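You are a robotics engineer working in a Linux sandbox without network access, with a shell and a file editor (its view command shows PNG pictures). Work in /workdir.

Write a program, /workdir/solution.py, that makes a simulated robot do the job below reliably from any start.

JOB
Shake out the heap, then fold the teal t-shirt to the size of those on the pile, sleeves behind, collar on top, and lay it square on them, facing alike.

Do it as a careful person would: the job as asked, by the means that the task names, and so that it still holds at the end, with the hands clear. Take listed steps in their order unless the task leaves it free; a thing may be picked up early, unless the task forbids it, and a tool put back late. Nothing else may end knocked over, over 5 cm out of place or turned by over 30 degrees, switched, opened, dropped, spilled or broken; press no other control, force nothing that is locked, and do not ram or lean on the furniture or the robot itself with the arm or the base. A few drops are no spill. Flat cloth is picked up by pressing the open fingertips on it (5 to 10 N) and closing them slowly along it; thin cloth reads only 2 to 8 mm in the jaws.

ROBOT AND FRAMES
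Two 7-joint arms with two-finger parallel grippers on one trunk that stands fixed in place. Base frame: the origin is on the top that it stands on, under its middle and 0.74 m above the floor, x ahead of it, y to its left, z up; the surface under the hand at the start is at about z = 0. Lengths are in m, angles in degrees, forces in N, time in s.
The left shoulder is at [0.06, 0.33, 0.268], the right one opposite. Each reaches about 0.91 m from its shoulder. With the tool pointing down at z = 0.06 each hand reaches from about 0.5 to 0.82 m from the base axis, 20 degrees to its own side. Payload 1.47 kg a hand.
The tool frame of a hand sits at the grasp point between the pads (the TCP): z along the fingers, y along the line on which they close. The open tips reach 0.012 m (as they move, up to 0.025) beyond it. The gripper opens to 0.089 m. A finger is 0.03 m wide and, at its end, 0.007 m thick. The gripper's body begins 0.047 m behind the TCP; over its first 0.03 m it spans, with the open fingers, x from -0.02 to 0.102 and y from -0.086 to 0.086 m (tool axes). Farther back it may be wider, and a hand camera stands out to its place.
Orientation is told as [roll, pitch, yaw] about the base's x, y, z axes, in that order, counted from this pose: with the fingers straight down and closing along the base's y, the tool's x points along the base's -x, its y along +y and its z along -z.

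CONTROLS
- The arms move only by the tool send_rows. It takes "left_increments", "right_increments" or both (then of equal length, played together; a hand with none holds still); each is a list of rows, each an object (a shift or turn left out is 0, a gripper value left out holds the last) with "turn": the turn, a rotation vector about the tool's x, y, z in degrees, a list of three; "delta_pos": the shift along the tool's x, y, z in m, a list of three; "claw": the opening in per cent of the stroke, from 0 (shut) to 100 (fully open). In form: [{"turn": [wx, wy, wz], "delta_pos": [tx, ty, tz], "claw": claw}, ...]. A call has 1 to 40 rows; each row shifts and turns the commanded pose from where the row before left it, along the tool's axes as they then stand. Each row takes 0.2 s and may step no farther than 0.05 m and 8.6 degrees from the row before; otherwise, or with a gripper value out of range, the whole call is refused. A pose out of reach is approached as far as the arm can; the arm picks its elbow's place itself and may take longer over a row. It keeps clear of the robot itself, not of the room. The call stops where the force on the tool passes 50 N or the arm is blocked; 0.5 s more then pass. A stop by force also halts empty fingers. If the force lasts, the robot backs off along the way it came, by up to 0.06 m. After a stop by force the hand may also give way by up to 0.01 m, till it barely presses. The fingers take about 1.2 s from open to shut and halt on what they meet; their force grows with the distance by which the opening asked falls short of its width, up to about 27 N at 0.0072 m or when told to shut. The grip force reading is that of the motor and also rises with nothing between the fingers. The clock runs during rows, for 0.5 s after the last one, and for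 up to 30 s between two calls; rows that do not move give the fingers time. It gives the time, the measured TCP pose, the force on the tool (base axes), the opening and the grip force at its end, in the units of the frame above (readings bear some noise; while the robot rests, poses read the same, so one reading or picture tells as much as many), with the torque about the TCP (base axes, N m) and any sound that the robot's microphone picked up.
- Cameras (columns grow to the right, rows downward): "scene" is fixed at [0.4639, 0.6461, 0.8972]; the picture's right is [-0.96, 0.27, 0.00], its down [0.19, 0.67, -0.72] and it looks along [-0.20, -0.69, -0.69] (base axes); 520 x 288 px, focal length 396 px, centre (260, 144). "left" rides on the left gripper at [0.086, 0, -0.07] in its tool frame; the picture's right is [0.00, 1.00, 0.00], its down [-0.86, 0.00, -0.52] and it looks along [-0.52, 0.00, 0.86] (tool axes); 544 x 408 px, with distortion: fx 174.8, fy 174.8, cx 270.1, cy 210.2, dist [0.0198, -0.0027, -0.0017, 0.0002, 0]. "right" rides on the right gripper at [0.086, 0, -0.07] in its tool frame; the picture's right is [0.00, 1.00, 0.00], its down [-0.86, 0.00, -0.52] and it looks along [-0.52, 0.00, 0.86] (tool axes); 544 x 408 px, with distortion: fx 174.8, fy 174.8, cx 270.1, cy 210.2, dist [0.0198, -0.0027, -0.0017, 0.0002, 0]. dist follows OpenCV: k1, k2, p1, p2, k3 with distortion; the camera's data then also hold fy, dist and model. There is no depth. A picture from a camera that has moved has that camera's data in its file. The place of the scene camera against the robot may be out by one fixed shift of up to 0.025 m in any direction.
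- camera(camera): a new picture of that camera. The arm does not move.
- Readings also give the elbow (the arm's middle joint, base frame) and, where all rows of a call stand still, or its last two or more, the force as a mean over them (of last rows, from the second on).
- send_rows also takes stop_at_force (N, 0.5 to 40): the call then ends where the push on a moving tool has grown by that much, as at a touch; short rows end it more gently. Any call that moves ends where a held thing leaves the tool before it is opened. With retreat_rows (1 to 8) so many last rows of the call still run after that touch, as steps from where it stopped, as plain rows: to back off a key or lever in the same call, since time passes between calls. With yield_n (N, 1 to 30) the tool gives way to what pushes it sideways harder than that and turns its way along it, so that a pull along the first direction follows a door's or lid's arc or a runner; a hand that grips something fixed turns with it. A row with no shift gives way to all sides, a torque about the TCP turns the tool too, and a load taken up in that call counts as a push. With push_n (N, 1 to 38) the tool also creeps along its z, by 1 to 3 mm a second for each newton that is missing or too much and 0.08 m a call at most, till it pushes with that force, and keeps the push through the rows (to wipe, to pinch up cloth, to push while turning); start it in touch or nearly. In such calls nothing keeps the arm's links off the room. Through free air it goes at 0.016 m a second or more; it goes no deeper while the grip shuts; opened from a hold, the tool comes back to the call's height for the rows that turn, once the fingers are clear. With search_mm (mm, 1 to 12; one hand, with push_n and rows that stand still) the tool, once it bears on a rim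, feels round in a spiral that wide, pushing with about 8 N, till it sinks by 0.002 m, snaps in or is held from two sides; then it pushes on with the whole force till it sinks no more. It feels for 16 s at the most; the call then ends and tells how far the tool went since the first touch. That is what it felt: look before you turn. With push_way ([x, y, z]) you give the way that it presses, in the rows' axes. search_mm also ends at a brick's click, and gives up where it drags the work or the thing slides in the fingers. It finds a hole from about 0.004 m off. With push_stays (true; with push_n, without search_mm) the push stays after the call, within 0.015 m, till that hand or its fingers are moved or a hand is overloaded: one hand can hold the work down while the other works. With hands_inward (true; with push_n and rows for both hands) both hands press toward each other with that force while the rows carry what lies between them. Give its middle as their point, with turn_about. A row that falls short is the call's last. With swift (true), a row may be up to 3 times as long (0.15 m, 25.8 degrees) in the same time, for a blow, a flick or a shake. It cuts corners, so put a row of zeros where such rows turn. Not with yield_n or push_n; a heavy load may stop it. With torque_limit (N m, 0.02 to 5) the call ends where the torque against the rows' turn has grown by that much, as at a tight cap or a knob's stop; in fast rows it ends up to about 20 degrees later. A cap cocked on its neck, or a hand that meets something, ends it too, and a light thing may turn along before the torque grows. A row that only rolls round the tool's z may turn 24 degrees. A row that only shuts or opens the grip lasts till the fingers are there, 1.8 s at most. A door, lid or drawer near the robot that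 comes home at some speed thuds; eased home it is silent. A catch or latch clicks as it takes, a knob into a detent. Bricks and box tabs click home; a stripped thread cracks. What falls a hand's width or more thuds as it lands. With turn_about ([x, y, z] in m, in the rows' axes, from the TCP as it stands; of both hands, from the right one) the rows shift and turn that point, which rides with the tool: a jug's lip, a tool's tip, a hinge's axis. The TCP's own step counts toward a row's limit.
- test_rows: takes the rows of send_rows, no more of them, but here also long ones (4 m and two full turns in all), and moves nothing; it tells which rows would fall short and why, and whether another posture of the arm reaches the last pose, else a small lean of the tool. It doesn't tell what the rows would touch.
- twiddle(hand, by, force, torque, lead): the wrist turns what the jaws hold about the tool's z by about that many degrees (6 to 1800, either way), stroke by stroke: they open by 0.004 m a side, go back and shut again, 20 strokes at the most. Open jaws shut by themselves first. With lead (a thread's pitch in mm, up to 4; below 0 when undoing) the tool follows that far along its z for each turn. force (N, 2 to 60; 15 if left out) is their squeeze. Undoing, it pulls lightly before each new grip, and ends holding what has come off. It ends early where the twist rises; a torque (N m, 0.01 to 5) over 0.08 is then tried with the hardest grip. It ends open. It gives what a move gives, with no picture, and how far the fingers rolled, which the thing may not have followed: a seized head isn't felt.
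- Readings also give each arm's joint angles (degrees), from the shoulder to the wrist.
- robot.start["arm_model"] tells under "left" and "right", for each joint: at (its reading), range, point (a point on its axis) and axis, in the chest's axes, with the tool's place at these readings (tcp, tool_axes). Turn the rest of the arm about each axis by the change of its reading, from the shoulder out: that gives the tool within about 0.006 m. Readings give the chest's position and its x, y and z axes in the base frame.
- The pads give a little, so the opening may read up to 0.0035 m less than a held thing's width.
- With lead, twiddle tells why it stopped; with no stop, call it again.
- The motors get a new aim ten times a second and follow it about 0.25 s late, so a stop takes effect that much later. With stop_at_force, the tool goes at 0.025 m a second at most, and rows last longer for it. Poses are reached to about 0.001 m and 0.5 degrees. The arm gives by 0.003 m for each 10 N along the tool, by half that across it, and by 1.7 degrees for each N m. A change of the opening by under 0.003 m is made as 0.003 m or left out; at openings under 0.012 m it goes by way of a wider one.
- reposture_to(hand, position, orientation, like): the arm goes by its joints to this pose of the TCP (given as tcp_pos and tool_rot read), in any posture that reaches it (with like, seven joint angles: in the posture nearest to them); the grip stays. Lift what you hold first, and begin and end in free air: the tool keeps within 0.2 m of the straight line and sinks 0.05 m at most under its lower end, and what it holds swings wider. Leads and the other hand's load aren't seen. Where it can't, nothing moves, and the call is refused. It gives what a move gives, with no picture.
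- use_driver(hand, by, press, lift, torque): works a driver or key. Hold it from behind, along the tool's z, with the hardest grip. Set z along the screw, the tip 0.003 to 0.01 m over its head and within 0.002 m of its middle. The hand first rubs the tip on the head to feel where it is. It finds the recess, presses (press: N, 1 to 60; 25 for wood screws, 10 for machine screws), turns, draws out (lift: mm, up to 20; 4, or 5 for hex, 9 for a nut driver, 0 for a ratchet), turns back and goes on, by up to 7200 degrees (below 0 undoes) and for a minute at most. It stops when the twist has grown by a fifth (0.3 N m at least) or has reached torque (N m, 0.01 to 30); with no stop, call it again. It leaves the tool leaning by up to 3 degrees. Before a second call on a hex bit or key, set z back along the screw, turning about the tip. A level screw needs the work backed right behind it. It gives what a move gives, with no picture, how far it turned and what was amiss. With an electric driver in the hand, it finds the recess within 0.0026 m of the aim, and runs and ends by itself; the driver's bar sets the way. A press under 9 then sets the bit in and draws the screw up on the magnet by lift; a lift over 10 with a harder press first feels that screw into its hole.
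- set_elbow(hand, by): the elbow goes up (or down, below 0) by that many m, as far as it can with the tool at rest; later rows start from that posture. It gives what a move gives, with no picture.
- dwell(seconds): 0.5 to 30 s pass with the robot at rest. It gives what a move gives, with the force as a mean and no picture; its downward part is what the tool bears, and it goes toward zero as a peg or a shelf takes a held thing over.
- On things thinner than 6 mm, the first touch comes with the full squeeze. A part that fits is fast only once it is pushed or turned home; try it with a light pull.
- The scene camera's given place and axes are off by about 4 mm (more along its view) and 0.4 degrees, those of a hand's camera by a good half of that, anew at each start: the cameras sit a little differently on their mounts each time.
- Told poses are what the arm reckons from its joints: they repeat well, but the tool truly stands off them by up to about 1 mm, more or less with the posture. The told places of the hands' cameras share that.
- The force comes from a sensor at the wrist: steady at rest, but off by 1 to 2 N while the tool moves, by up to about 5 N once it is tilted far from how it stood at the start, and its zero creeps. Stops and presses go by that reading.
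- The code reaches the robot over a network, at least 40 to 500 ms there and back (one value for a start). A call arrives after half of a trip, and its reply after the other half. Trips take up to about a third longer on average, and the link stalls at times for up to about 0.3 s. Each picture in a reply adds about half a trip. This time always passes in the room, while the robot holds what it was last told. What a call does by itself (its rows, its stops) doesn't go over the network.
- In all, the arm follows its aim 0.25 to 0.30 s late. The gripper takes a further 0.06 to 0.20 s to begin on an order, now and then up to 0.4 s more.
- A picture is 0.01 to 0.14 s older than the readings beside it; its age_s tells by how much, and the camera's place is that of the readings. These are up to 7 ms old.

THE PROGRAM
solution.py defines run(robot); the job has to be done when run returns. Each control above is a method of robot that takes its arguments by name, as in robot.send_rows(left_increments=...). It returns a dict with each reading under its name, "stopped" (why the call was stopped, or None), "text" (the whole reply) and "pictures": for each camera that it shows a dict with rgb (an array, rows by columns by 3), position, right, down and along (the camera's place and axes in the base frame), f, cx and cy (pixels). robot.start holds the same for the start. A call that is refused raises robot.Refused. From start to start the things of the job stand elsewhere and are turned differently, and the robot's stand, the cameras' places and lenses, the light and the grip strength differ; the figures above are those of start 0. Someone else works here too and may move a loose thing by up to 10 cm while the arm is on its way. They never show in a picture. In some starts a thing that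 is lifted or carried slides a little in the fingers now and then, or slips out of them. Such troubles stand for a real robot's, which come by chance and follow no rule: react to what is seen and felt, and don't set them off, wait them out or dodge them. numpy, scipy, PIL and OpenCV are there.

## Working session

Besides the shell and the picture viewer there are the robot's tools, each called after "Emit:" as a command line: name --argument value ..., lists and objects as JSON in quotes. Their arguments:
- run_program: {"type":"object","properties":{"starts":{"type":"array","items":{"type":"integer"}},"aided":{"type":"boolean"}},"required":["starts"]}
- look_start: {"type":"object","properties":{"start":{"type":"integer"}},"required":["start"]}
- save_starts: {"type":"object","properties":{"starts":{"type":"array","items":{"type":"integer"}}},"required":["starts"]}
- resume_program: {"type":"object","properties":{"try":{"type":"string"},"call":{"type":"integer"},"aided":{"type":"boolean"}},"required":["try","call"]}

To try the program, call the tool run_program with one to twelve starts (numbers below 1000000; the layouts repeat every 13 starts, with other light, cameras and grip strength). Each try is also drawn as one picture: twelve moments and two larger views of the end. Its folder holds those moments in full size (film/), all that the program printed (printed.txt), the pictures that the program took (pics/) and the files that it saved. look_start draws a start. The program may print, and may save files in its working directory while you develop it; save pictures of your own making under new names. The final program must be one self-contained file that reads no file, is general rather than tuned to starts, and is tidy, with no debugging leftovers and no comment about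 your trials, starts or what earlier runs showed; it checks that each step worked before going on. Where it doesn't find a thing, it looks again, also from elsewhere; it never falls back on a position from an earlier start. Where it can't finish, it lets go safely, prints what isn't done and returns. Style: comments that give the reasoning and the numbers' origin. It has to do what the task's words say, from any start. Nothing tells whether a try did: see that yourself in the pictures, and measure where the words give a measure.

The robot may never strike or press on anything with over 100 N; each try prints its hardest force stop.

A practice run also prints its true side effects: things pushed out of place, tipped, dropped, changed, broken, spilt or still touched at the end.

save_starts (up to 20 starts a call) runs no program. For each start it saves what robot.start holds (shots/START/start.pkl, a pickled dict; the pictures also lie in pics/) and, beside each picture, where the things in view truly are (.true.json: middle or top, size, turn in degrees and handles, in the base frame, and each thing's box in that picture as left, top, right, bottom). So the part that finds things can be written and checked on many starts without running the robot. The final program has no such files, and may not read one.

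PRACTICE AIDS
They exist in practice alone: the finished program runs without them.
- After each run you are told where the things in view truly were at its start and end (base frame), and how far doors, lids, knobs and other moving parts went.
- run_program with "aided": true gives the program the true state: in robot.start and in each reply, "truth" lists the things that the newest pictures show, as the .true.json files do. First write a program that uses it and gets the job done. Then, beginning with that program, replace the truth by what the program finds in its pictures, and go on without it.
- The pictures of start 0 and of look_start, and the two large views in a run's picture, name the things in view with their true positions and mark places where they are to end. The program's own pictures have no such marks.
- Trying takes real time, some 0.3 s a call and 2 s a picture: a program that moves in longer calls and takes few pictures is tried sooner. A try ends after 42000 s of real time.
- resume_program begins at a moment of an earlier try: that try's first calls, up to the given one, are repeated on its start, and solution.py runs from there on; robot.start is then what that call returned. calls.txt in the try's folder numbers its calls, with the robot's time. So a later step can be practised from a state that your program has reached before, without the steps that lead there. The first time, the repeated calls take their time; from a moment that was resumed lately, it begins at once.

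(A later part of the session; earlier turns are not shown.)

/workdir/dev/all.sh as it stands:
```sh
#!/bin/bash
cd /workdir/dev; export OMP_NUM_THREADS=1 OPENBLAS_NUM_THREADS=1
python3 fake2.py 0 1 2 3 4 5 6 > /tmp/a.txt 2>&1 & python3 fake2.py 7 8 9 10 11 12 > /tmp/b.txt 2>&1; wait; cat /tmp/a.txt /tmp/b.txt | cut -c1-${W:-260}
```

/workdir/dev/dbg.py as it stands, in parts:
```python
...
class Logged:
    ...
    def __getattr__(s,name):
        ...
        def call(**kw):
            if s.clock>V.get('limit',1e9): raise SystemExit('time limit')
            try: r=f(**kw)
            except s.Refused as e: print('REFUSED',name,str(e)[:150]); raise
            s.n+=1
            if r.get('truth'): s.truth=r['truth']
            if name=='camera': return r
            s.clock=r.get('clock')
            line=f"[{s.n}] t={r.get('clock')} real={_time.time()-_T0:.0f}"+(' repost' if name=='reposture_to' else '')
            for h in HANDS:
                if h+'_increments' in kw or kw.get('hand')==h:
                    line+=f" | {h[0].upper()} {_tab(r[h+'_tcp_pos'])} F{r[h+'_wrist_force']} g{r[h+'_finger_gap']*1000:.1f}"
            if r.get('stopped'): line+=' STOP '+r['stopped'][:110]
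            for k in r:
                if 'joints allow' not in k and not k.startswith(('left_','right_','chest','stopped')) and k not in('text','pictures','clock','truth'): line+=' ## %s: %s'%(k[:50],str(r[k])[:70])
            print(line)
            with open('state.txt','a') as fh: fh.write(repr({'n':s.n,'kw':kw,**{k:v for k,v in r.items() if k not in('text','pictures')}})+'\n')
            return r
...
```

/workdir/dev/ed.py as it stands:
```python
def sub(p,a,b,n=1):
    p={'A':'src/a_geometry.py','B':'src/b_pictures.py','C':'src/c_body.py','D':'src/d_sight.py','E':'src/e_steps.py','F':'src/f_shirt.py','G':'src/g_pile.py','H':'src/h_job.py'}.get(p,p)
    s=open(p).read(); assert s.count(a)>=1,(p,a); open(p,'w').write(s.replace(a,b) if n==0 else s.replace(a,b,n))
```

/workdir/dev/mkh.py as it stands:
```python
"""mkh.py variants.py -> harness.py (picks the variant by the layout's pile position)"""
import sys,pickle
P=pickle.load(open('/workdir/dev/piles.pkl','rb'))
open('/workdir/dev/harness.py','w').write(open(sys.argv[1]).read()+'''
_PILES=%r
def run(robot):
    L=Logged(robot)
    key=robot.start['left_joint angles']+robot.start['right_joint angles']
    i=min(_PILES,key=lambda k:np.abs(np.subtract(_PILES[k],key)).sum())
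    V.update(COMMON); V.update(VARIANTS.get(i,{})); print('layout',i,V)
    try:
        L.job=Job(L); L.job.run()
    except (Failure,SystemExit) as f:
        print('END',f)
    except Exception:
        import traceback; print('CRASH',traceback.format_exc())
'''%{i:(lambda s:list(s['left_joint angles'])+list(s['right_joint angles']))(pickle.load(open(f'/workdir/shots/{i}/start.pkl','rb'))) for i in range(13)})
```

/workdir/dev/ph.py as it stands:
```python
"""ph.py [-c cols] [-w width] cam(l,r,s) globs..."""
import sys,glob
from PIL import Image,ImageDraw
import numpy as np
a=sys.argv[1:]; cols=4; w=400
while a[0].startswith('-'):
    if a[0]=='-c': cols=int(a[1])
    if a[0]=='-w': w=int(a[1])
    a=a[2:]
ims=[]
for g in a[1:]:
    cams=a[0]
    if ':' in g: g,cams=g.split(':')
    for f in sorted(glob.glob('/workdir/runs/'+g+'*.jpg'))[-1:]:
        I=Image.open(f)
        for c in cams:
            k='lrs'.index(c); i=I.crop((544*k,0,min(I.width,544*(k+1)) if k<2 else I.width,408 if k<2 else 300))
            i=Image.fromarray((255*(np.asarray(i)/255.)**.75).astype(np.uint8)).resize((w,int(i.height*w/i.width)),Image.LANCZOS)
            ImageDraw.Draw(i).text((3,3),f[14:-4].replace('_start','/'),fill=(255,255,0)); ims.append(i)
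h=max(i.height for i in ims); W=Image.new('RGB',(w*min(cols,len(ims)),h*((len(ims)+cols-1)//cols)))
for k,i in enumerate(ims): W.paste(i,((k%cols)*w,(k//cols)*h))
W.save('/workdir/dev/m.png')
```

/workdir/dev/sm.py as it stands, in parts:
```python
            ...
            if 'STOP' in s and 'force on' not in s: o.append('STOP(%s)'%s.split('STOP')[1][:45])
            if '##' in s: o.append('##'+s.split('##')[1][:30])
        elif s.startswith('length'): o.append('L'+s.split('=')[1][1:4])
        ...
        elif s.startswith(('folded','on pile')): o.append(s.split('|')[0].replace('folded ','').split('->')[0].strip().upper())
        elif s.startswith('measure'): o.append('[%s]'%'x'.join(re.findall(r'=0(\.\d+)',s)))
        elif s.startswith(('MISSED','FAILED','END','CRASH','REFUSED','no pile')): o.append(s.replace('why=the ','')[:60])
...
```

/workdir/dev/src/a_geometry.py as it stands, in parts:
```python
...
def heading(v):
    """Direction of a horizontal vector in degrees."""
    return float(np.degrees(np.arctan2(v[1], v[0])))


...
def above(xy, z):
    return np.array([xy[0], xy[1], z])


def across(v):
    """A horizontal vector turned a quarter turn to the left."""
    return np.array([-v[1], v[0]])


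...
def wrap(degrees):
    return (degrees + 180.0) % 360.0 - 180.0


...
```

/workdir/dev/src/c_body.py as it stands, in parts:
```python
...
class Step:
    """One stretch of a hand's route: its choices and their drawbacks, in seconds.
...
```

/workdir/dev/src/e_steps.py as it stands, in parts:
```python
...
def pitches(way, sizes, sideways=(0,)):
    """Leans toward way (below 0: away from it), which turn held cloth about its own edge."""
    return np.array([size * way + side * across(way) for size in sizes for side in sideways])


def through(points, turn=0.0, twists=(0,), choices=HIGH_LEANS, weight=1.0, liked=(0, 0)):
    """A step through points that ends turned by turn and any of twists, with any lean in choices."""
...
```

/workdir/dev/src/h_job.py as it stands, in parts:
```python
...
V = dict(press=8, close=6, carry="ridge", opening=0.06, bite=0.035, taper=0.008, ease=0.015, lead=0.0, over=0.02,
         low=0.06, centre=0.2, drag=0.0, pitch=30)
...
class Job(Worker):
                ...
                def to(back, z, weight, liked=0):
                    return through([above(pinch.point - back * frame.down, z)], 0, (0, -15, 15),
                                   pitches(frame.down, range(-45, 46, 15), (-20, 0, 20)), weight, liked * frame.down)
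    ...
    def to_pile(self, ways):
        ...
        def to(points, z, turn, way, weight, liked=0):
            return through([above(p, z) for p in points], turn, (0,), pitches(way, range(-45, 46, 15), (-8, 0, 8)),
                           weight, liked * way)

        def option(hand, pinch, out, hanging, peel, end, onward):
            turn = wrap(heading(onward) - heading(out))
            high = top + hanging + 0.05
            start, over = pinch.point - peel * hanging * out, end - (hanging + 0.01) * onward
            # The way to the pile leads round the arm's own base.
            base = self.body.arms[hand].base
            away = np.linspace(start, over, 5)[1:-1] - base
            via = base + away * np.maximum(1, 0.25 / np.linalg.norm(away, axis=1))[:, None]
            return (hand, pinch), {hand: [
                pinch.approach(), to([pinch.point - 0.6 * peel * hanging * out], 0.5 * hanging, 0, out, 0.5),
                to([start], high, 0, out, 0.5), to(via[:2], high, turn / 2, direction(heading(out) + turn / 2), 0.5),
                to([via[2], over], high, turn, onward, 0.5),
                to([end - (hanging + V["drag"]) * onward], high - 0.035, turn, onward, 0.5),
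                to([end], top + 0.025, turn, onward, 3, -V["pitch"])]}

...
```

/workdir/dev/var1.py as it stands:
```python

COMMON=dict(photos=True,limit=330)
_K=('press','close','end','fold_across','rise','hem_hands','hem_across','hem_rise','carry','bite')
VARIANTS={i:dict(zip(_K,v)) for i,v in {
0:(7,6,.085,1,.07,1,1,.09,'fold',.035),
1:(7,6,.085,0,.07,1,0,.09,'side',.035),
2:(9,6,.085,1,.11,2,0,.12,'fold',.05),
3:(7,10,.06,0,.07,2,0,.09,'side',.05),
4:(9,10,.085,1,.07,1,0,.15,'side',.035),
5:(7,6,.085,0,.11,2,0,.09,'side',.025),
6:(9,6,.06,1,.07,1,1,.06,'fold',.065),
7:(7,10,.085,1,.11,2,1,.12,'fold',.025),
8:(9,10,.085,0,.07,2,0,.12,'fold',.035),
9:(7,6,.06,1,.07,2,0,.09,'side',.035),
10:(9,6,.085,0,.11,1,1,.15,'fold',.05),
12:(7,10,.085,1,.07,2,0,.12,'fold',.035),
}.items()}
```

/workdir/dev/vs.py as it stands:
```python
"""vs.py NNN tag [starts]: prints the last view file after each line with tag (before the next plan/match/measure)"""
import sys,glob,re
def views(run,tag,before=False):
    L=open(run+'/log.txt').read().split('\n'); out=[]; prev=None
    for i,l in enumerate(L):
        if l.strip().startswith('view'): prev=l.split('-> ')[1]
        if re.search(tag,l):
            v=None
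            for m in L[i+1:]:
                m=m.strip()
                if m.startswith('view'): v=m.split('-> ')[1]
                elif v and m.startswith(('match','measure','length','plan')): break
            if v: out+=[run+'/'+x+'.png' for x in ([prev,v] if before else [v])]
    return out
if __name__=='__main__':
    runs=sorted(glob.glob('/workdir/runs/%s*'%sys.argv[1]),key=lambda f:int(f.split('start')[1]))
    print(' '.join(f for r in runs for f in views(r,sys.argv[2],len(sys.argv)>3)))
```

```bash
cd /workdir/dev; python3 - <<'EOF'
from ed import sub
sub('H','''            return through([above(p, z) for p in points], turn, (0,), pitches(way, range(-45, 46, 15), (-8, 0, 8)),
                           weight, liked * way)

        def option(hand, pinch, out, hanging, peel, end, onward):
            turn = wrap(heading(onward) - heading(out))
''','''            choices = pitches(way, range(-60, 61, 15), (-22, -10, 0, 10, 22))
            step = through([above(p, z) for p in points], turn, (0,), choices, weight, liked * way)
            return Step(step.choices, step.costs + (choices @ across(way) / 15) ** 2)

        def option(hand, pinch, out, hanging, peel, end, onward):
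            turn = wrap(heading(onward) - heading(out))
''')
sub('H','to([start], high, 0, out, 0.5), to(via[:2], high,','to([start], hanging + 0.035, 0, out, 0.5), to(via[:2], high,')
sub('H','high = top + hanging + 0.05','high = top + hanging + 0.035')
sub('H','high - 0.035, turn','high - 0.02, turn')
sub('dbg.py',"if s.clock>V.get('limit',1e9):","if _time.time()-_T0>V.get('limit',1e9)+(900 if s.job and getattr(s.job,'down',None) is not None else 0):")
open('var1.py','w').write('''
COMMON=dict(photos=True,limit=5000)
_K=('carry','opening','press','over','low','lead','taper','pitch')
VARIANTS={i:dict(zip(_K,v)) for i,v in {
0:('ridge',.06,8,.02,.06,0,.008,30),
1:('fold',.06,8,.02,.03,0,.008,30),
2:('ridge',.085,8,.0,.0,0,.008,45),
3:('side',.06,8,.02,.03,0,.008,30),
4:('ridge',.04,8,.04,.06,0,.008,30),
11:('fold',.06,8,.0,.03,0,.008,45),
6:('ridge',.06,9,.02,.0,0,.008,15),
7:('ridge',.04,8,.02,.03,0,.015,30),
8:('side',.06,8,.04,.06,0,.015,30),
9:('fold',.06,8,.02,.03,0,.015,30),
10:('ridge',.085,8,.02,.06,0,.015,30),
12:('side',.06,8,.01,.0,0,.015,30),
}.items()}
''')
EOF
VF=var1.py W=400 ./all.sh | grep -v "^ " | sed 's/lift.*layi:[0-9/]*//'; python3 mkh.py var1.py; ./build.sh harness.py
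```

```text
0 ok t 157.3 rep 30 cpu 13  carr:-272/1228 carr:24/11
1 ok t 191.2 rep 40 cpu 14  hem:4/22 hem:-72/395 carr:6/8 carr:6/11
2 ok t 157.8 rep 31 cpu 13  carr:-21/148 carr:25/10
3 ok t 183.9 rep 40 cpu 16  hem:15/19 hem:20/14 carr:-104/415 carr:22/4 carr:-253/1022 carr:30/6
4 ok t 167.1 rep 32 cpu 14  carr:-100/414 carr:4/25
5 ok t 187.7 rep 53 cpu 20  carr:-6/131 carr:8/17
6 ok t 162.0 rep 34 cpu 14  carr:-112/587 carr:26/5
7 ok t 170.4 rep 41 cpu 20  carr:11/13 carr:19/7
8 ok t 194.2 rep 44 cpu 16  hem:14/19 hem:21/17 carr:20/8 carr:12/14 carr:24/4 carr:19/7
9 ok t 177.4 rep 35 cpu 18  hem:16/19 hem:19/18 carr:22/12 carr:30/6
10 ok t 157.7 rep 31 cpu 13  carr:16/9 carr:30/7
11 ok t 196.3 rep 45 cpu 15  hem:4/23 hem:4/18 carr:-133/899 carr:21/9
12 ok t 186.7 rep 36 cpu 16  hem:11/21 hem:18/17 carr:28/7 carr:18/8 carr:11/10 carr:30/7
```

Emit:
run_program --starts '[0,1,2,3,4,6,7,8,9,10,11,12]' --aided true

```text
start 0: the program ran to its end; ended at 309 s after 170 calls; force stops 0; side effects: child tee is still touched; picture: runs/011_start0/film.png
truly, at the start (base frame, m): teal t-shirt middle [0.168, 0.09, 0.032], its own corners (two of the hem, then the upper outer ends) [[0.254, 0.09, 0.002], [0.175, 0.084, 0.001], [0.137, 0.195, 0.001], [0.211, 0.007, 0.001]], the middle of its top edge [0.084, 0.132, 0.002], 20% lying open
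truly, at the end (base frame, m): teal t-shirt middle [0.078, -0.044, 0.275], its own corners (two of the hem, then the upper outer ends) [[0.114, 0.188, 0.401], [0.094, 0.16, 0.155], [0.12, -0.144, 0.073], [0.042, -0.144, 0.305]], the middle of its top edge [0.044, -0.222, 0.307], 16% lying open

start 1: the program ran to its end; ended at 326 s after 146 calls; force stops 0; side effects: child tee is still touched; picture: runs/011_start1/film.png
truly, at the start (base frame, m): teal t-shirt middle [0.181, 0.478, 0.032], its own corners (two of the hem, then the upper outer ends) [[0.097, 0.46, 0.002], [0.173, 0.482, 0.001], [0.233, 0.381, 0.001], [0.122, 0.55, 0.001]], the middle of its top edge [0.272, 0.453, 0.002], 20% lying open; folded teal t-shirt middle [0.227, -0.038, 0.039], turned -64.0 degrees; folded teal t-shirt middle [0.233, -0.036, 0.018], turned -65.0 degrees; display board middle [0.229, -0.035, 0.004], turned -65.0 degrees
truly, at the end (base frame, m): teal t-shirt middle [0.387, 0.404, 0.017], its own corners (two of the hem, then the upper outer ends) [[0.462, 0.218, 0.002], [0.4, 0.398, 0.001], [0.347, 0.645, 0.03], [0.318, 0.216, 0.012]], the middle of its top edge [0.359, 0.432, 0.002], 38% lying open; folded teal t-shirt middle [0.233, -0.036, 0.018], turned -65.0 degrees; display board middle [0.229, -0.035, 0.004], turned -65.0 degrees; folded teal t-shirt middle [0.227, -0.038, 0.039], turned -64.0 degrees

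start 2: the program ran to its end; ended at 276 s after 139 calls; force stops 0; side effects: child tee is still touched; picture: runs/011_start2/film.png
truly, at the start (base frame, m): teal t-shirt middle [0.144, 0.119, 0.032], its own corners (two of the hem, then the upper outer ends) [[0.153, 0.162, 0.001], [0.173, 0.113, 0.002], [0.157, 0.006, 0.001], [0.089, 0.156, 0.001]], the middle of its top edge [0.142, 0.084, 0.044], 20% lying open; folded teal t-shirt middle [0.164, -0.527, 0.039], turned -87.0 degrees; folded teal t-shirt middle [0.173, -0.524, 0.018], turned -89.0 degrees; display board middle [0.167, -0.525, 0.004], turned -88.0 degrees
truly, at the end (base frame, m): teal t-shirt middle [0.367, 0.071, 0.014], its own corners (two of the hem, then the upper outer ends) [[0.279, 0.042, 0.012], [0.319, 0.275, 0.027], [0.333, 0.042, 0.014], [0.441, -0.101, 0.006]], the middle of its top edge [0.277, -0.022, 0.02], 39% lying open

start 3: the program ran to its end; ended at 373 s after 211 calls; force stops 0; side effects: none; picture: runs/011_start3/film.png
truly, at the start (base frame, m): teal t-shirt middle [0.13, 0.145, 0.032], its own corners (two of the hem, then the upper outer ends) [[0.05, 0.114, 0.002], [0.122, 0.148, 0.001], [0.196, 0.058, 0.001], [0.06, 0.207, 0.001]], the middle of its top edge [0.224, 0.135, 0.002], 20% lying open; folded teal t-shirt middle [0.169, -0.522, 0.039], turned -81.0 degrees; folded teal t-shirt middle [0.176, -0.521, 0.018], turned -83.0 degrees; display board middle [0.172, -0.519, 0.004], turned -82.0 degrees
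truly, at the end (base frame, m): teal t-shirt middle [0.186, -0.517, 0.069], its own corners (two of the hem, then the upper outer ends) [[0.265, -0.466, 0.054], [0.186, -0.396, 0.01], [0.251, -0.476, 0.057], [0.197, -0.563, 0.062]], the middle of its top edge [0.233, -0.551, 0.09], 22% lying open; folded teal t-shirt middle [0.169, -0.522, 0.039], turned -81.0 degrees; folded teal t-shirt middle [0.176, -0.521, 0.018], turned -83.0 degrees; display board middle [0.172, -0.519, 0.004], turned -82.0 degrees

start 4: the program ran to its end; ended at 253 s after 139 calls; force stops 0; side effects: none; picture: runs/011_start4/film.png
truly, at the start (base frame, m): teal t-shirt middle [0.149, 0.096, 0.032], its own corners (two of the hem, then the upper outer ends) [[0.236, 0.1, 0.002], [0.157, 0.091, 0.001], [0.115, 0.201, 0.001], [0.196, 0.015, 0.001]], the middle of its top edge [0.064, 0.136, 0.002], 20% lying open; folded teal t-shirt middle [0.022, -0.545, 0.018], turned -77.0 degrees; display board middle [0.018, -0.544, 0.004], turned -76.0 degrees
truly, at the end (base frame, m): teal t-shirt middle [-0.001, -0.54, 0.068], its own corners (two of the hem, then the upper outer ends) [[0.077, -0.539, 0.053], [0.065, -0.536, 0.058], [0.017, -0.499, 0.077], [0.055, -0.59, 0.051]], the middle of its top edge [0.106, -0.494, 0.051], 22% lying open; folded teal t-shirt middle [0.015, -0.547, 0.039], turned -75.0 degrees; display board middle [0.018, -0.544, 0.004], turned -76.0 degrees

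start 6: the program ran to its end; ended at 314 s after 168 calls; force stops 0; side effects: none; picture: runs/011_start6/film.png
truly, at the start (base frame, m): teal t-shirt middle [0.115, 0.116, 0.032], its own corners (two of the hem, then the upper outer ends) [[0.196, 0.147, 0.002], [0.124, 0.113, 0.001], [0.049, 0.203, 0.001], [0.185, 0.054, 0.001]], the middle of its top edge [0.022, 0.126, 0.002], 20% lying open; folded teal t-shirt middle [0.334, -0.499, 0.039], turned -89.0 degrees; folded teal t-shirt middle [0.342, -0.504, 0.018], turned -90.0 degrees; display board middle [0.338, -0.497, 0.004], turned -90.0 degrees
truly, at the end (base frame, m): teal t-shirt middle [0.307, 0.023, 0.007], its own corners (two of the hem, then the upper outer ends) [[0.141, 0.183, 0.006], [0.334, 0.26, 0.011], [0.346, -0.069, 0.021], [0.233, -0.079, 0.002]], the middle of its top edge [0.37, -0.157, 0.003], 74% lying open; folded teal t-shirt middle [0.334, -0.499, 0.039], turned -89.0 degrees; folded teal t-shirt middle [0.342, -0.504, 0.018], turned -90.0 degrees; display board middle [0.338, -0.497, 0.004], turned -90.0 degrees

start 7: the program ran to its end; ended at 283 s after 159 calls; force stops 0; side effects: none; picture: runs/011_start7/film.png
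truly, at the start (base frame, m): teal t-shirt middle [0.199, 0.461, 0.032], its own corners (two of the hem, then the upper outer ends) [[0.21, 0.504, 0.001], [0.227, 0.454, 0.002], [0.207, 0.348, 0.001], [0.146, 0.501, 0.001]], the middle of its top edge [0.195, 0.426, 0.044], 20% lying open; folded teal t-shirt middle [0.277, -0.131, 0.039], turned -65.0 degrees; folded teal t-shirt middle [0.283, -0.131, 0.018], turned -67.0 degrees; display board middle [0.28, -0.127, 0.004], turned -66.0 degrees
truly, at the end (base frame, m): teal t-shirt middle [0.261, -0.129, 0.068], its own corners (two of the hem, then the upper outer ends) [[0.308, -0.071, 0.053], [0.321, -0.069, 0.052], [0.305, -0.068, 0.073], [0.32, -0.164, 0.074]], the middle of its top edge [0.376, -0.108, 0.056], 23% lying open; folded teal t-shirt middle [0.277, -0.131, 0.039], turned -65.0 degrees; folded teal t-shirt middle [0.283, -0.131, 0.018], turned -67.0 degrees; display board middle [0.28, -0.127, 0.004], turned -66.0 degrees

start 8: the program ran to its end; ended at 290 s after 156 calls; force stops 0; side effects: child tee is still touched; picture: runs/011_start8/film.png
truly, at the start (base frame, m): teal t-shirt middle [0.19, 0.175, 0.032], its own corners (two of the hem, then the upper outer ends) [[0.201, 0.217, 0.001], [0.218, 0.167, 0.002], [0.197, 0.061, 0.001], [0.137, 0.214, 0.001]], the middle of its top edge [0.186, 0.14, 0.044], 20% lying open; folded teal t-shirt middle [0.281, -0.419, 0.039], turned -99.0 degrees; folded teal t-shirt middle [0.288, -0.425, 0.018], turned -100.0 degrees; display board middle [0.285, -0.418, 0.004], turned -100.0 degrees
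truly, at the end (base frame, m): teal t-shirt middle [0.375, -0.028, 0.007], its own corners (two of the hem, then the upper outer ends) [[0.326, 0.203, 0.005], [0.465, 0.18, 0.016], [0.376, -0.139, 0.023], [0.162, -0.086, 0.001]], the middle of its top edge [0.361, -0.207, 0.005], 67% lying open; folded teal t-shirt middle [0.288, -0.425, 0.018], turned -100.0 degrees; display board middle [0.285, -0.418, 0.004], turned -100.0 degrees; folded teal t-shirt middle [0.281, -0.419, 0.039], turned -99.0 degrees

start 9: the program ran to its end; ended at 327 s after 233 calls; force stops 0; side effects: none; picture: runs/011_start9/film.png
truly, at the start (base frame, m): teal t-shirt middle [0.115, 0.14, 0.032], its own corners (two of the hem, then the upper outer ends) [[0.12, 0.184, 0.001], [0.145, 0.137, 0.002], [0.139, 0.029, 0.001], [0.057, 0.172, 0.001]], the middle of its top edge [0.116, 0.105, 0.044], 20% lying open; folded teal t-shirt middle [0.303, -0.394, 0.039], turned -67.0 degrees; folded teal t-shirt middle [0.31, -0.387, 0.018], turned -68.0 degrees; display board middle [0.305, -0.391, 0.004], turned -67.0 degrees
truly, at the end (base frame, m): teal t-shirt middle [0.313, -0.384, 0.071], its own corners (two of the hem, then the upper outer ends) [[0.35, -0.324, 0.053], [0.367, -0.403, 0.065], [0.371, -0.323, 0.076], [0.356, -0.356, 0.057]], the middle of its top edge [0.405, -0.316, 0.048], 26% lying open; folded teal t-shirt middle [0.303, -0.394, 0.039], turned -67.0 degrees; folded teal t-shirt middle [0.31, -0.387, 0.018], turned -68.0 degrees; display board middle [0.305, -0.391, 0.004], turned -67.0 degrees

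start 10: the program ran to its end; ended at 380 s after 194 calls; force stops 0; side effects: child tee is still touched; picture: runs/011_start10/film.png
truly, at the start (base frame, m): teal t-shirt middle [0.139, 0.11, 0.032], its own corners (two of the hem, then the upper outer ends) [[0.139, 0.066, 0.001], [0.11, 0.11, 0.002], [0.104, 0.218, 0.001], [0.2, 0.084, 0.001]], the middle of its top edge [0.135, 0.145, 0.044], 19% lying open; folded teal t-shirt middle [0.359, -0.416, 0.039], turned -94.0 degrees; folded teal t-shirt middle [0.365, -0.417, 0.018], turned -95.0 degrees; display board middle [0.363, -0.414, 0.004], turned -95.0 degrees
truly, at the end (base frame, m): teal t-shirt middle [0.315, 0.106, 0.005], its own corners (two of the hem, then the upper outer ends) [[0.482, -0.102, 0.018], [0.201, -0.121, 0.002], [0.102, 0.174, 0.001], [0.332, 0.207, 0.006]], the middle of its top edge [0.301, 0.301, 0.002], 79% lying open; folded teal t-shirt middle [0.365, -0.417, 0.018], turned -95.0 degrees; display board middle [0.363, -0.414, 0.004], turned -95.0 degrees; folded teal t-shirt middle [0.359, -0.416, 0.039], turned -94.0 degrees

start 11: the program ran to its end; ended at 367 s after 213 calls; force stops 0; side effects: child tee is still touched; picture: runs/011_start11/film.png
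truly, at the start (base frame, m): teal t-shirt middle [0.15, 0.056, 0.032], its own corners (two of the hem, then the upper outer ends) [[0.133, 0.015, 0.001], [0.122, 0.067, 0.002], [0.158, 0.169, 0.001], [0.196, 0.009, 0.001]], the middle of its top edge [0.159, 0.09, 0.044], 19% lying open; folded teal t-shirt middle [0.06, -0.54, 0.039], turned -96.0 degrees; folded teal t-shirt middle [0.07, -0.538, 0.018], turned -98.0 degrees
truly, at the end (base frame, m): teal t-shirt middle [0.343, 0.108, 0.019], its own corners (two of the hem, then the upper outer ends) [[0.299, -0.009, 0.008], [0.361, -0.137, 0.002], [0.278, 0.077, 0.001], [0.306, 0.173, 0.051]], the middle of its top edge [0.357, 0.266, 0.045], 31% lying open

start 12: the program ran to its end; ended at 329 s after 181 calls; force stops 0; side effects: child tee is still touched; picture: runs/011_start12/film.png
truly, at the start (base frame, m): teal t-shirt middle [0.124, 0.132, 0.032], its own corners (two of the hem, then the upper outer ends) [[0.127, 0.176, 0.001], [0.154, 0.13, 0.002], [0.152, 0.022, 0.001], [0.065, 0.161, 0.001]], the middle of its top edge [0.127, 0.097, 0.044], 20% lying open; folded teal t-shirt middle [0.33, -0.433, 0.039], turned -52.0 degrees; folded teal t-shirt middle [0.334, -0.431, 0.018], turned -53.0 degrees; display board middle [0.331, -0.429, 0.004], turned -52.0 degrees
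truly, at the end (base frame, m): teal t-shirt middle [0.33, -0.002, 0.007], its own corners (two of the hem, then the upper outer ends) [[0.409, 0.238, 0.012], [0.214, 0.194, 0.002], [0.209, -0.103, 0.001], [0.349, -0.099, 0.012]], the middle of its top edge [0.37, -0.193, 0.005], 70% lying open; folded teal t-shirt middle [0.334, -0.431, 0.018], turned -53.0 degrees; display board middle [0.331, -0.429, 0.004], turned -52.0 degrees; folded teal t-shirt middle [0.33, -0.433, 0.039], turned -52.0 degrees
```

```bash
cd /workdir/dev; sed -i "s/elif s.startswith('measure')/elif s.startswith('flap top=True'): o.append('flap')\n        elif 'lay=DoubleBack' in s: o.append('TRICK')\n        elif s.startswith('measure')/" sm.py; python3 sm.py 011
```

```text
0 t 309 real 5008 : M.028/.31 L.34 L.39 S.40 M.069/.53 flap S.34 M.052/.39p L.32 L.38 S.40 M.069/.49 S.30 M.099/.60p S.35 M.114/.70 S.35 END time limit
1 t 325 real 5010 : M.028/.28 L.33 REFUSED reposture_to it found no way there; nothing moved REFUSED reposture_to it found no way there; nothing moved REFUSED reposture_to it found no way there; nothing moved FAILED why=it found no way there; nothing moved M.043/.38 L.38 S.37 M.072/.58 flap S.34 M.091/.55p S.29 M.091/.42 L.37 S.42 M.047/.38 L.44 END time limit
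2 t 275 real 5004 : M.027/.30 L.38 S.42 M.069/.65 flap S.26 M.056/.43 L.45 S.45 M.070/.55 flap S.33 M.057/.42 L.44 S.43 M.082/.40 END time limit
3 t 371 real 5611 : M.027/.29 L.36 S.36 M.063/.46 L.38 S.42 M.073/.60 S.35 M.102/.67p S.35 M.117/.76 S.35 M.119/.78p S.36 TRICK [.149x.433x.917] THE HEM [.170x.243x.859] ON PILE
4 t 252 real 4352 : M.028/.31 L.35 L.36 S.36 M.071/.66 S.34 M.115/.69p S.36 TRICK [.138x.438x.874] ON PILE
6 t 314 real 5001 : no pile pile was not seen whole M.028/.32 L.41 S.41 M.092/.43 L.45 S.45 M.080/.41 L.40 S.45 M.055/.42 L.43 S.45 M.089/.74 S.32 M.103/.57p S.33 M.109/.55 END time limit
7 t 282 real 4435 : M.028/.29 L.38 S.37 M.066/.69 S.33 M.099/.54 S.35 M.115/.68p S.36 TRICK [.152x.441x.898] ON PILE
8 t 290 real 5024 : M.028/.34 L.28 L.36 S.39 M.091/.70p flap S.28 M.072/.50 flap S.21 M.055/.40 L.43 S.43 M.054/.36 L.43 S.45 M.089/.65p flap S.35 END time limit
9 t 326 real 5162 : M.028/.33 L.40 S.42 M.066/.61 STOP( stopped in row 7 (right hand): the held thin) S.30 FAILED right hand holds no cloth M.029/.38 L.44 S.45 M.088/.68 S.33 M.121/.62p S.35 M.118/.59 S.35 M.116/.62p S.36 TRICK [.147x.423x.896] THE HEM [.183x.227x.858] ON PILE
10 t 379 real 5946 : M.024/.26 L.41 S.41 M.062/.44 L.44 S.45 M.091/.76p flap S.35 M.097/.59 S.35 M.118/.77p S.36 TRICK [.153x.441x.786] M.053/.41 L.19 L.29 L.42 S.45 M.082/.49p S.32 END time limit
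11 t 366 real 5945 : M.025/.26 ## left hand out of reach, appro FAILED left hand fell short of its goal M.022/.28 L.39 S.45 M.064/.58 S.35 M.109/.73p S.36 TRICK [.177x.443x.870] THE HEM [.253x.239x.794] STOP( stopped in row 4 (right hand): the arm was b) ## the right forearm leant on so FAILED why=stopped in row 4 (right hand): the arm was blocke ## hardest press of base, trunk  ## hardest press of base, trunk  ## hardest press of base, trunk  ## hardest press of base, trunk  ## hardest press of base, trunk  ## hardest press of base, trunk  ## hardest press of base, trunk  M.029/.28 ## hardest press of base, trunk  ## hardest press of base, trunk  ## hardest press of base, trunk  ## hardest press of base, trunk  ## hardest press of base, trunk  ## hardest press of base, trunk  ## hardest press of base, trunk  ## hardest press of base, trunk  ## hardest press of base, trunk  ## hardest press of base, trunk  L.38 ## hardest press of base, trunk  ## hardest press of base, trunk  ## hardest press of base, trunk  ## hardest press of base, trunk  ## hardest press of base, trunk  S.40 ## hardest press of base, trunk  ## hardest press of base, trunk  ## hardest press of base, trunk  ## hardest press of base, trunk  ## hardest press of base, trunk  ## hardest press of base, trunk  ## hardest press of base, trunk  ## hardest press of base, trunk  M.076/.44 ## hardest press of base, trunk  ## hardest press of base, trunk  ## hardest press of base, trunk  ## hardest press of base, trunk  ## hardest press of base, trunk  ## hardest press of base, trunk  ## hardest press of base, trunk  ## hardest press of base, trunk  L.27 ## hardest press of base, trunk  ## hardest press of base, trunk  ## hardest press of base, trunk  ## hardest press of base, trunk  ## hardest press of base, trunk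  ## hardest press of base, trunk  ## hardest press of base, trunk  ## hardest press of base, trunk  ## hardest press of base, trunk  ## hardest press of base, trunk  ## hardest press of base, trunk  ## hardest press of base, trunk  ## hardest press of base, trunk  ## hardest press of base, trunk  ## hardest press of base, trunk  ## hardest press of base, trunk  L.37 ## hardest press of base, trunk  END time limit
12 t 329 real 5006 : M.028/.29 L.42 S.45 M.082/.71p flap S.33 M.113/.65 S.35 M.122/.69p S.35 M.106/.46 L.43 S.45 M.098/.75p flap S.35 M.096/.57 S.35 M.107/.61p END time limit
```

```bash
cd /workdir/dev; sed -i "s/if '##' in s: o.append/if '##' in s and 'hardest' not in s.split('##')[1]: o.append/" sm.py; sed -i "s/if 'joints allow' not in k and/if 'joints allow' not in k and 'hardest' not in k and/" dbg.py; F=$(python3 vs.py 011 'lay=DoubleBack' b); python3 big.py -c 4 -p .0013 -s '(.42,.52)' $F; grep -m2 "leant" ../runs/011_start11/log.txt | cut -c1-420; grep -B3 -m1 "out of reach" ../runs/011_start11/log.txt | cut -c1-330
```

```text
[151] t=232.5 real=4342 | R (0.198 0.279 0.277) F[0.1, 0.8, 0.4] g4.3 STOP stopped in row 4 (right hand): the arm was blocked; the commanded pose is now the measured one ## the right forearm leant on something, up to 50 N:  ## hardest press of base, trunk or arm so far: 48 N ## stops so far: 1
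[16] t=21.8 real=55 | L (0.364 0.214 0.041) F[-0.5, 0.0, 0.9] g39.9
[17] t=24.8 real=133 | L (0.363 0.210 0.033) F[-1.0, 0.5, 7.7] g7.9
[18] t=28.2 real=237 | L (0.195 0.560 0.504) F[-0.9, 0.0, -0.9] g6.3
[19] t=30.8 real=308 | L (0.192 0.558 0.414) F[-0.3, 0.0, -1.0] g6.3 ## left hand out of reach, approached as far as the a: row 1 (row 1: the arm would meet the other arm; short by 0.016 m and 0
```

View /workdir/dev/m.png

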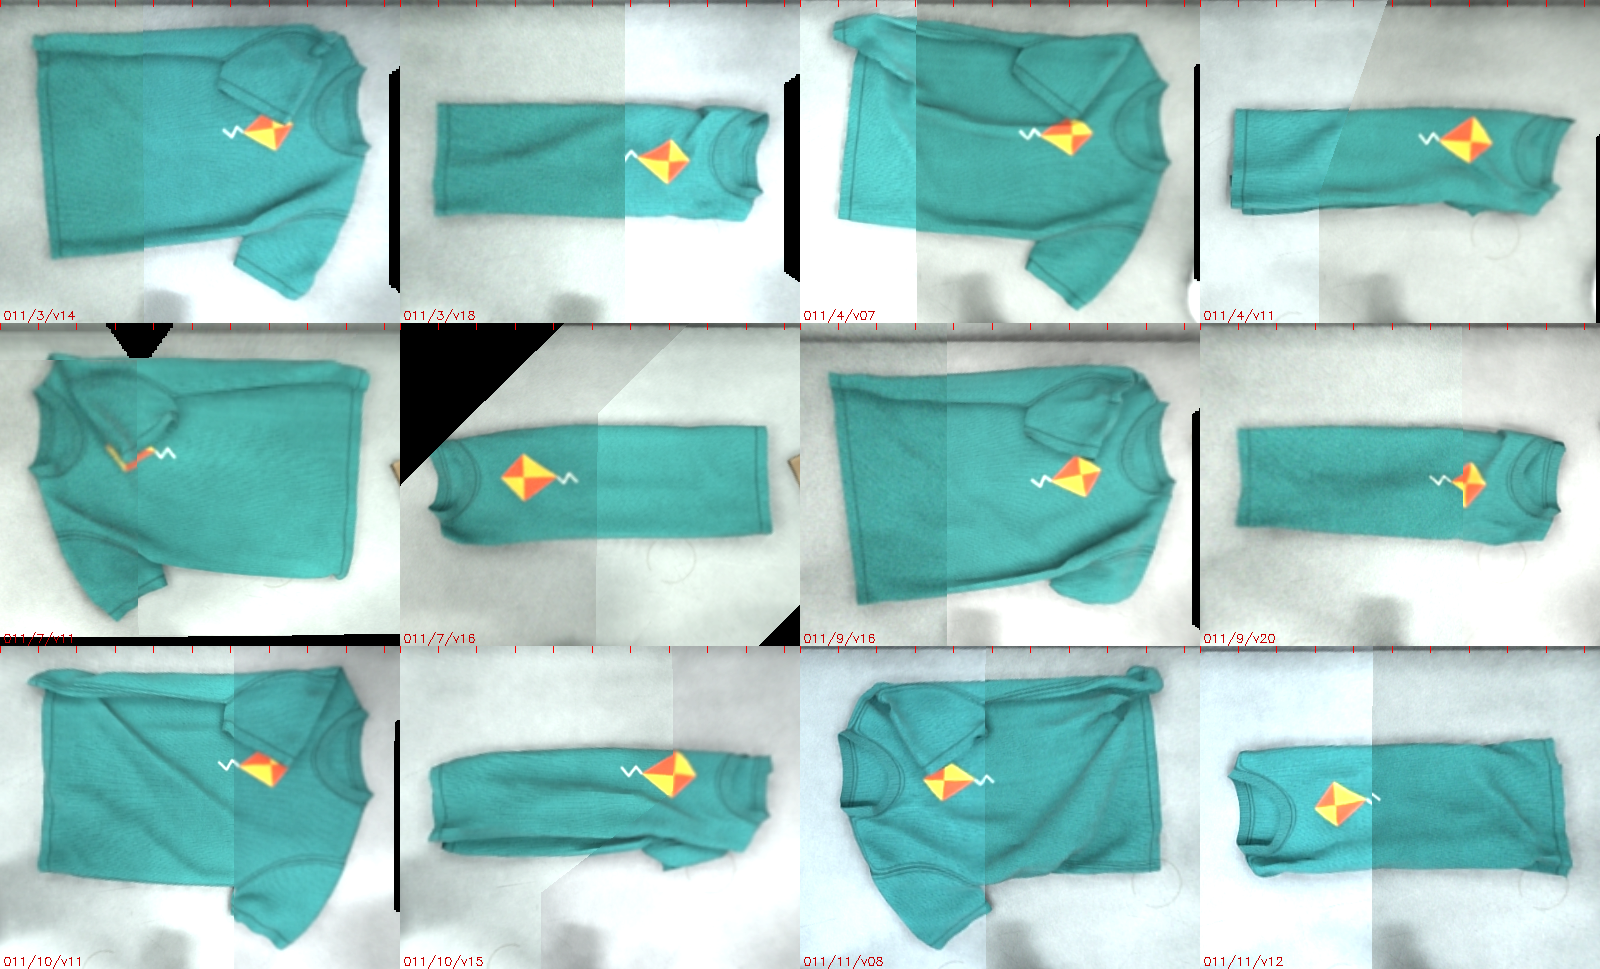

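```bash
cd /workdir/dev; python3 ph.py -c 5 -w 320 r 011_start{4,7}/*{packet_pinched,packet_half,packet_up,over_pile,on_pile} 011_start{3,9}/*{packet_pinched,packet_half,packet_up,over_pile,on_pile}; mv m.png m1.png; python3 big.py -c 4 -p .001 -s '(.32,.4)' -z .065 ../runs/011_start{4,7,3,9}/*_end.png; mv m.png m2.png; python3 big.py -c 4 -p .001 -s '(.32,.4)' -z .012 $(python3 vs.py 011 'folded the hem'); cat > vcat.py <<'EOF'
import sys
from PIL import Image
I=[Image.open(f).convert('RGB') for f in sys.argv[1:]]; W=Image.new('RGB',(max(i.width for i in I),sum(i.height for i in I))); y=0
for i in I: W.paste(i,(0,y)); y+=i.height
W.save('/workdir/dev/m.png')
EOF
python3 vcat.py m1.png m2.png m.png
```

```text
(no output)
```

View /workdir/dev/m.png

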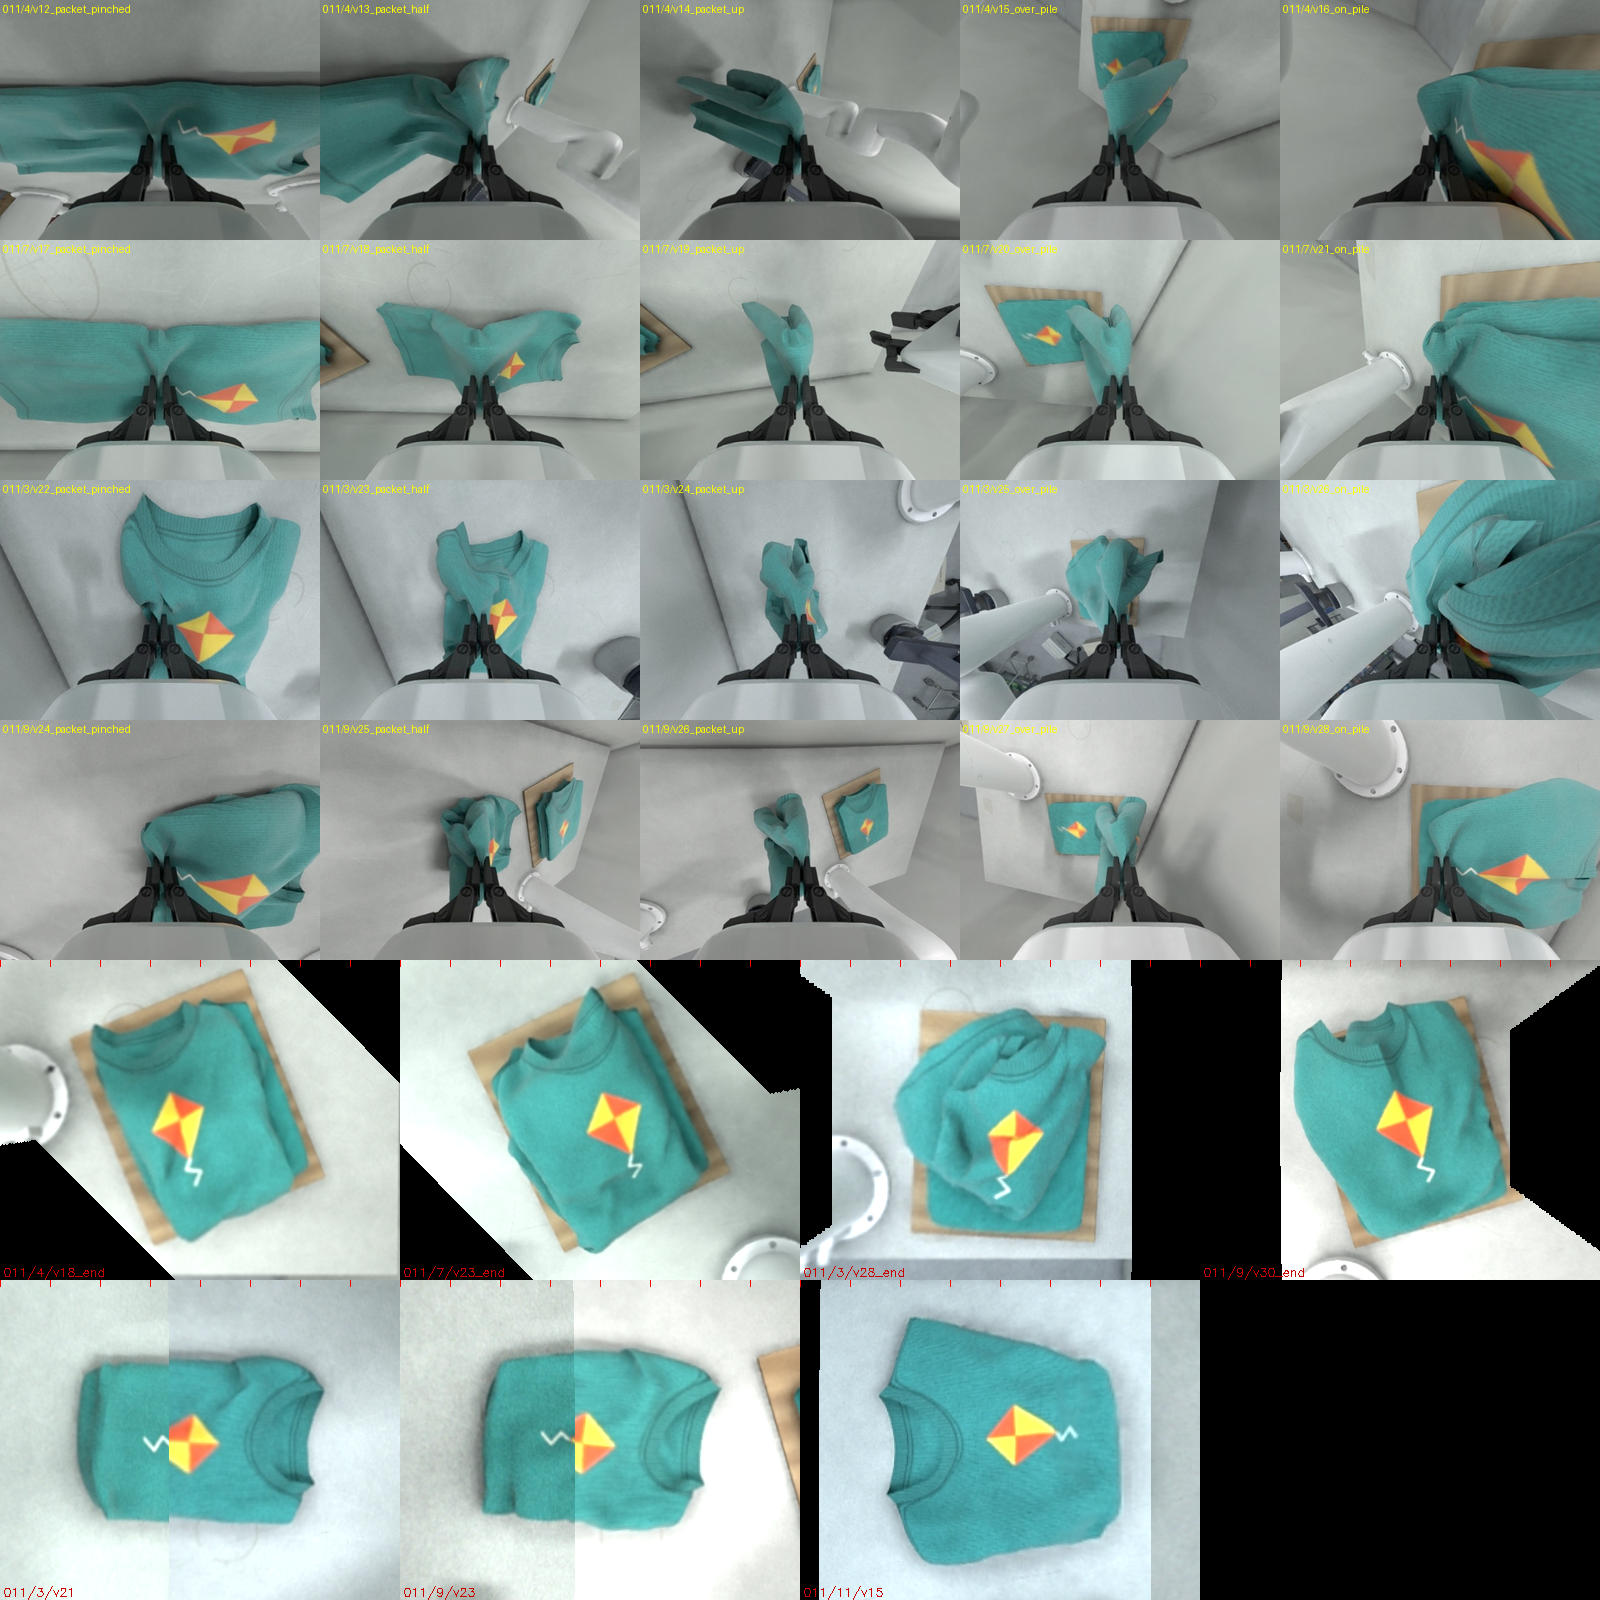

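```bash
cd /workdir/dev
F=$(python3 vs.py 011 'stretched width=0.(2|3[0-5]).*->' b | tr ' ' '\n' | uniq | grep -E 'start(0|1|2|6|8|12)/' ); python3 big.py -c 5 -p .0018 -s '(.43,.57)' $F
```

```text
(no output)
```

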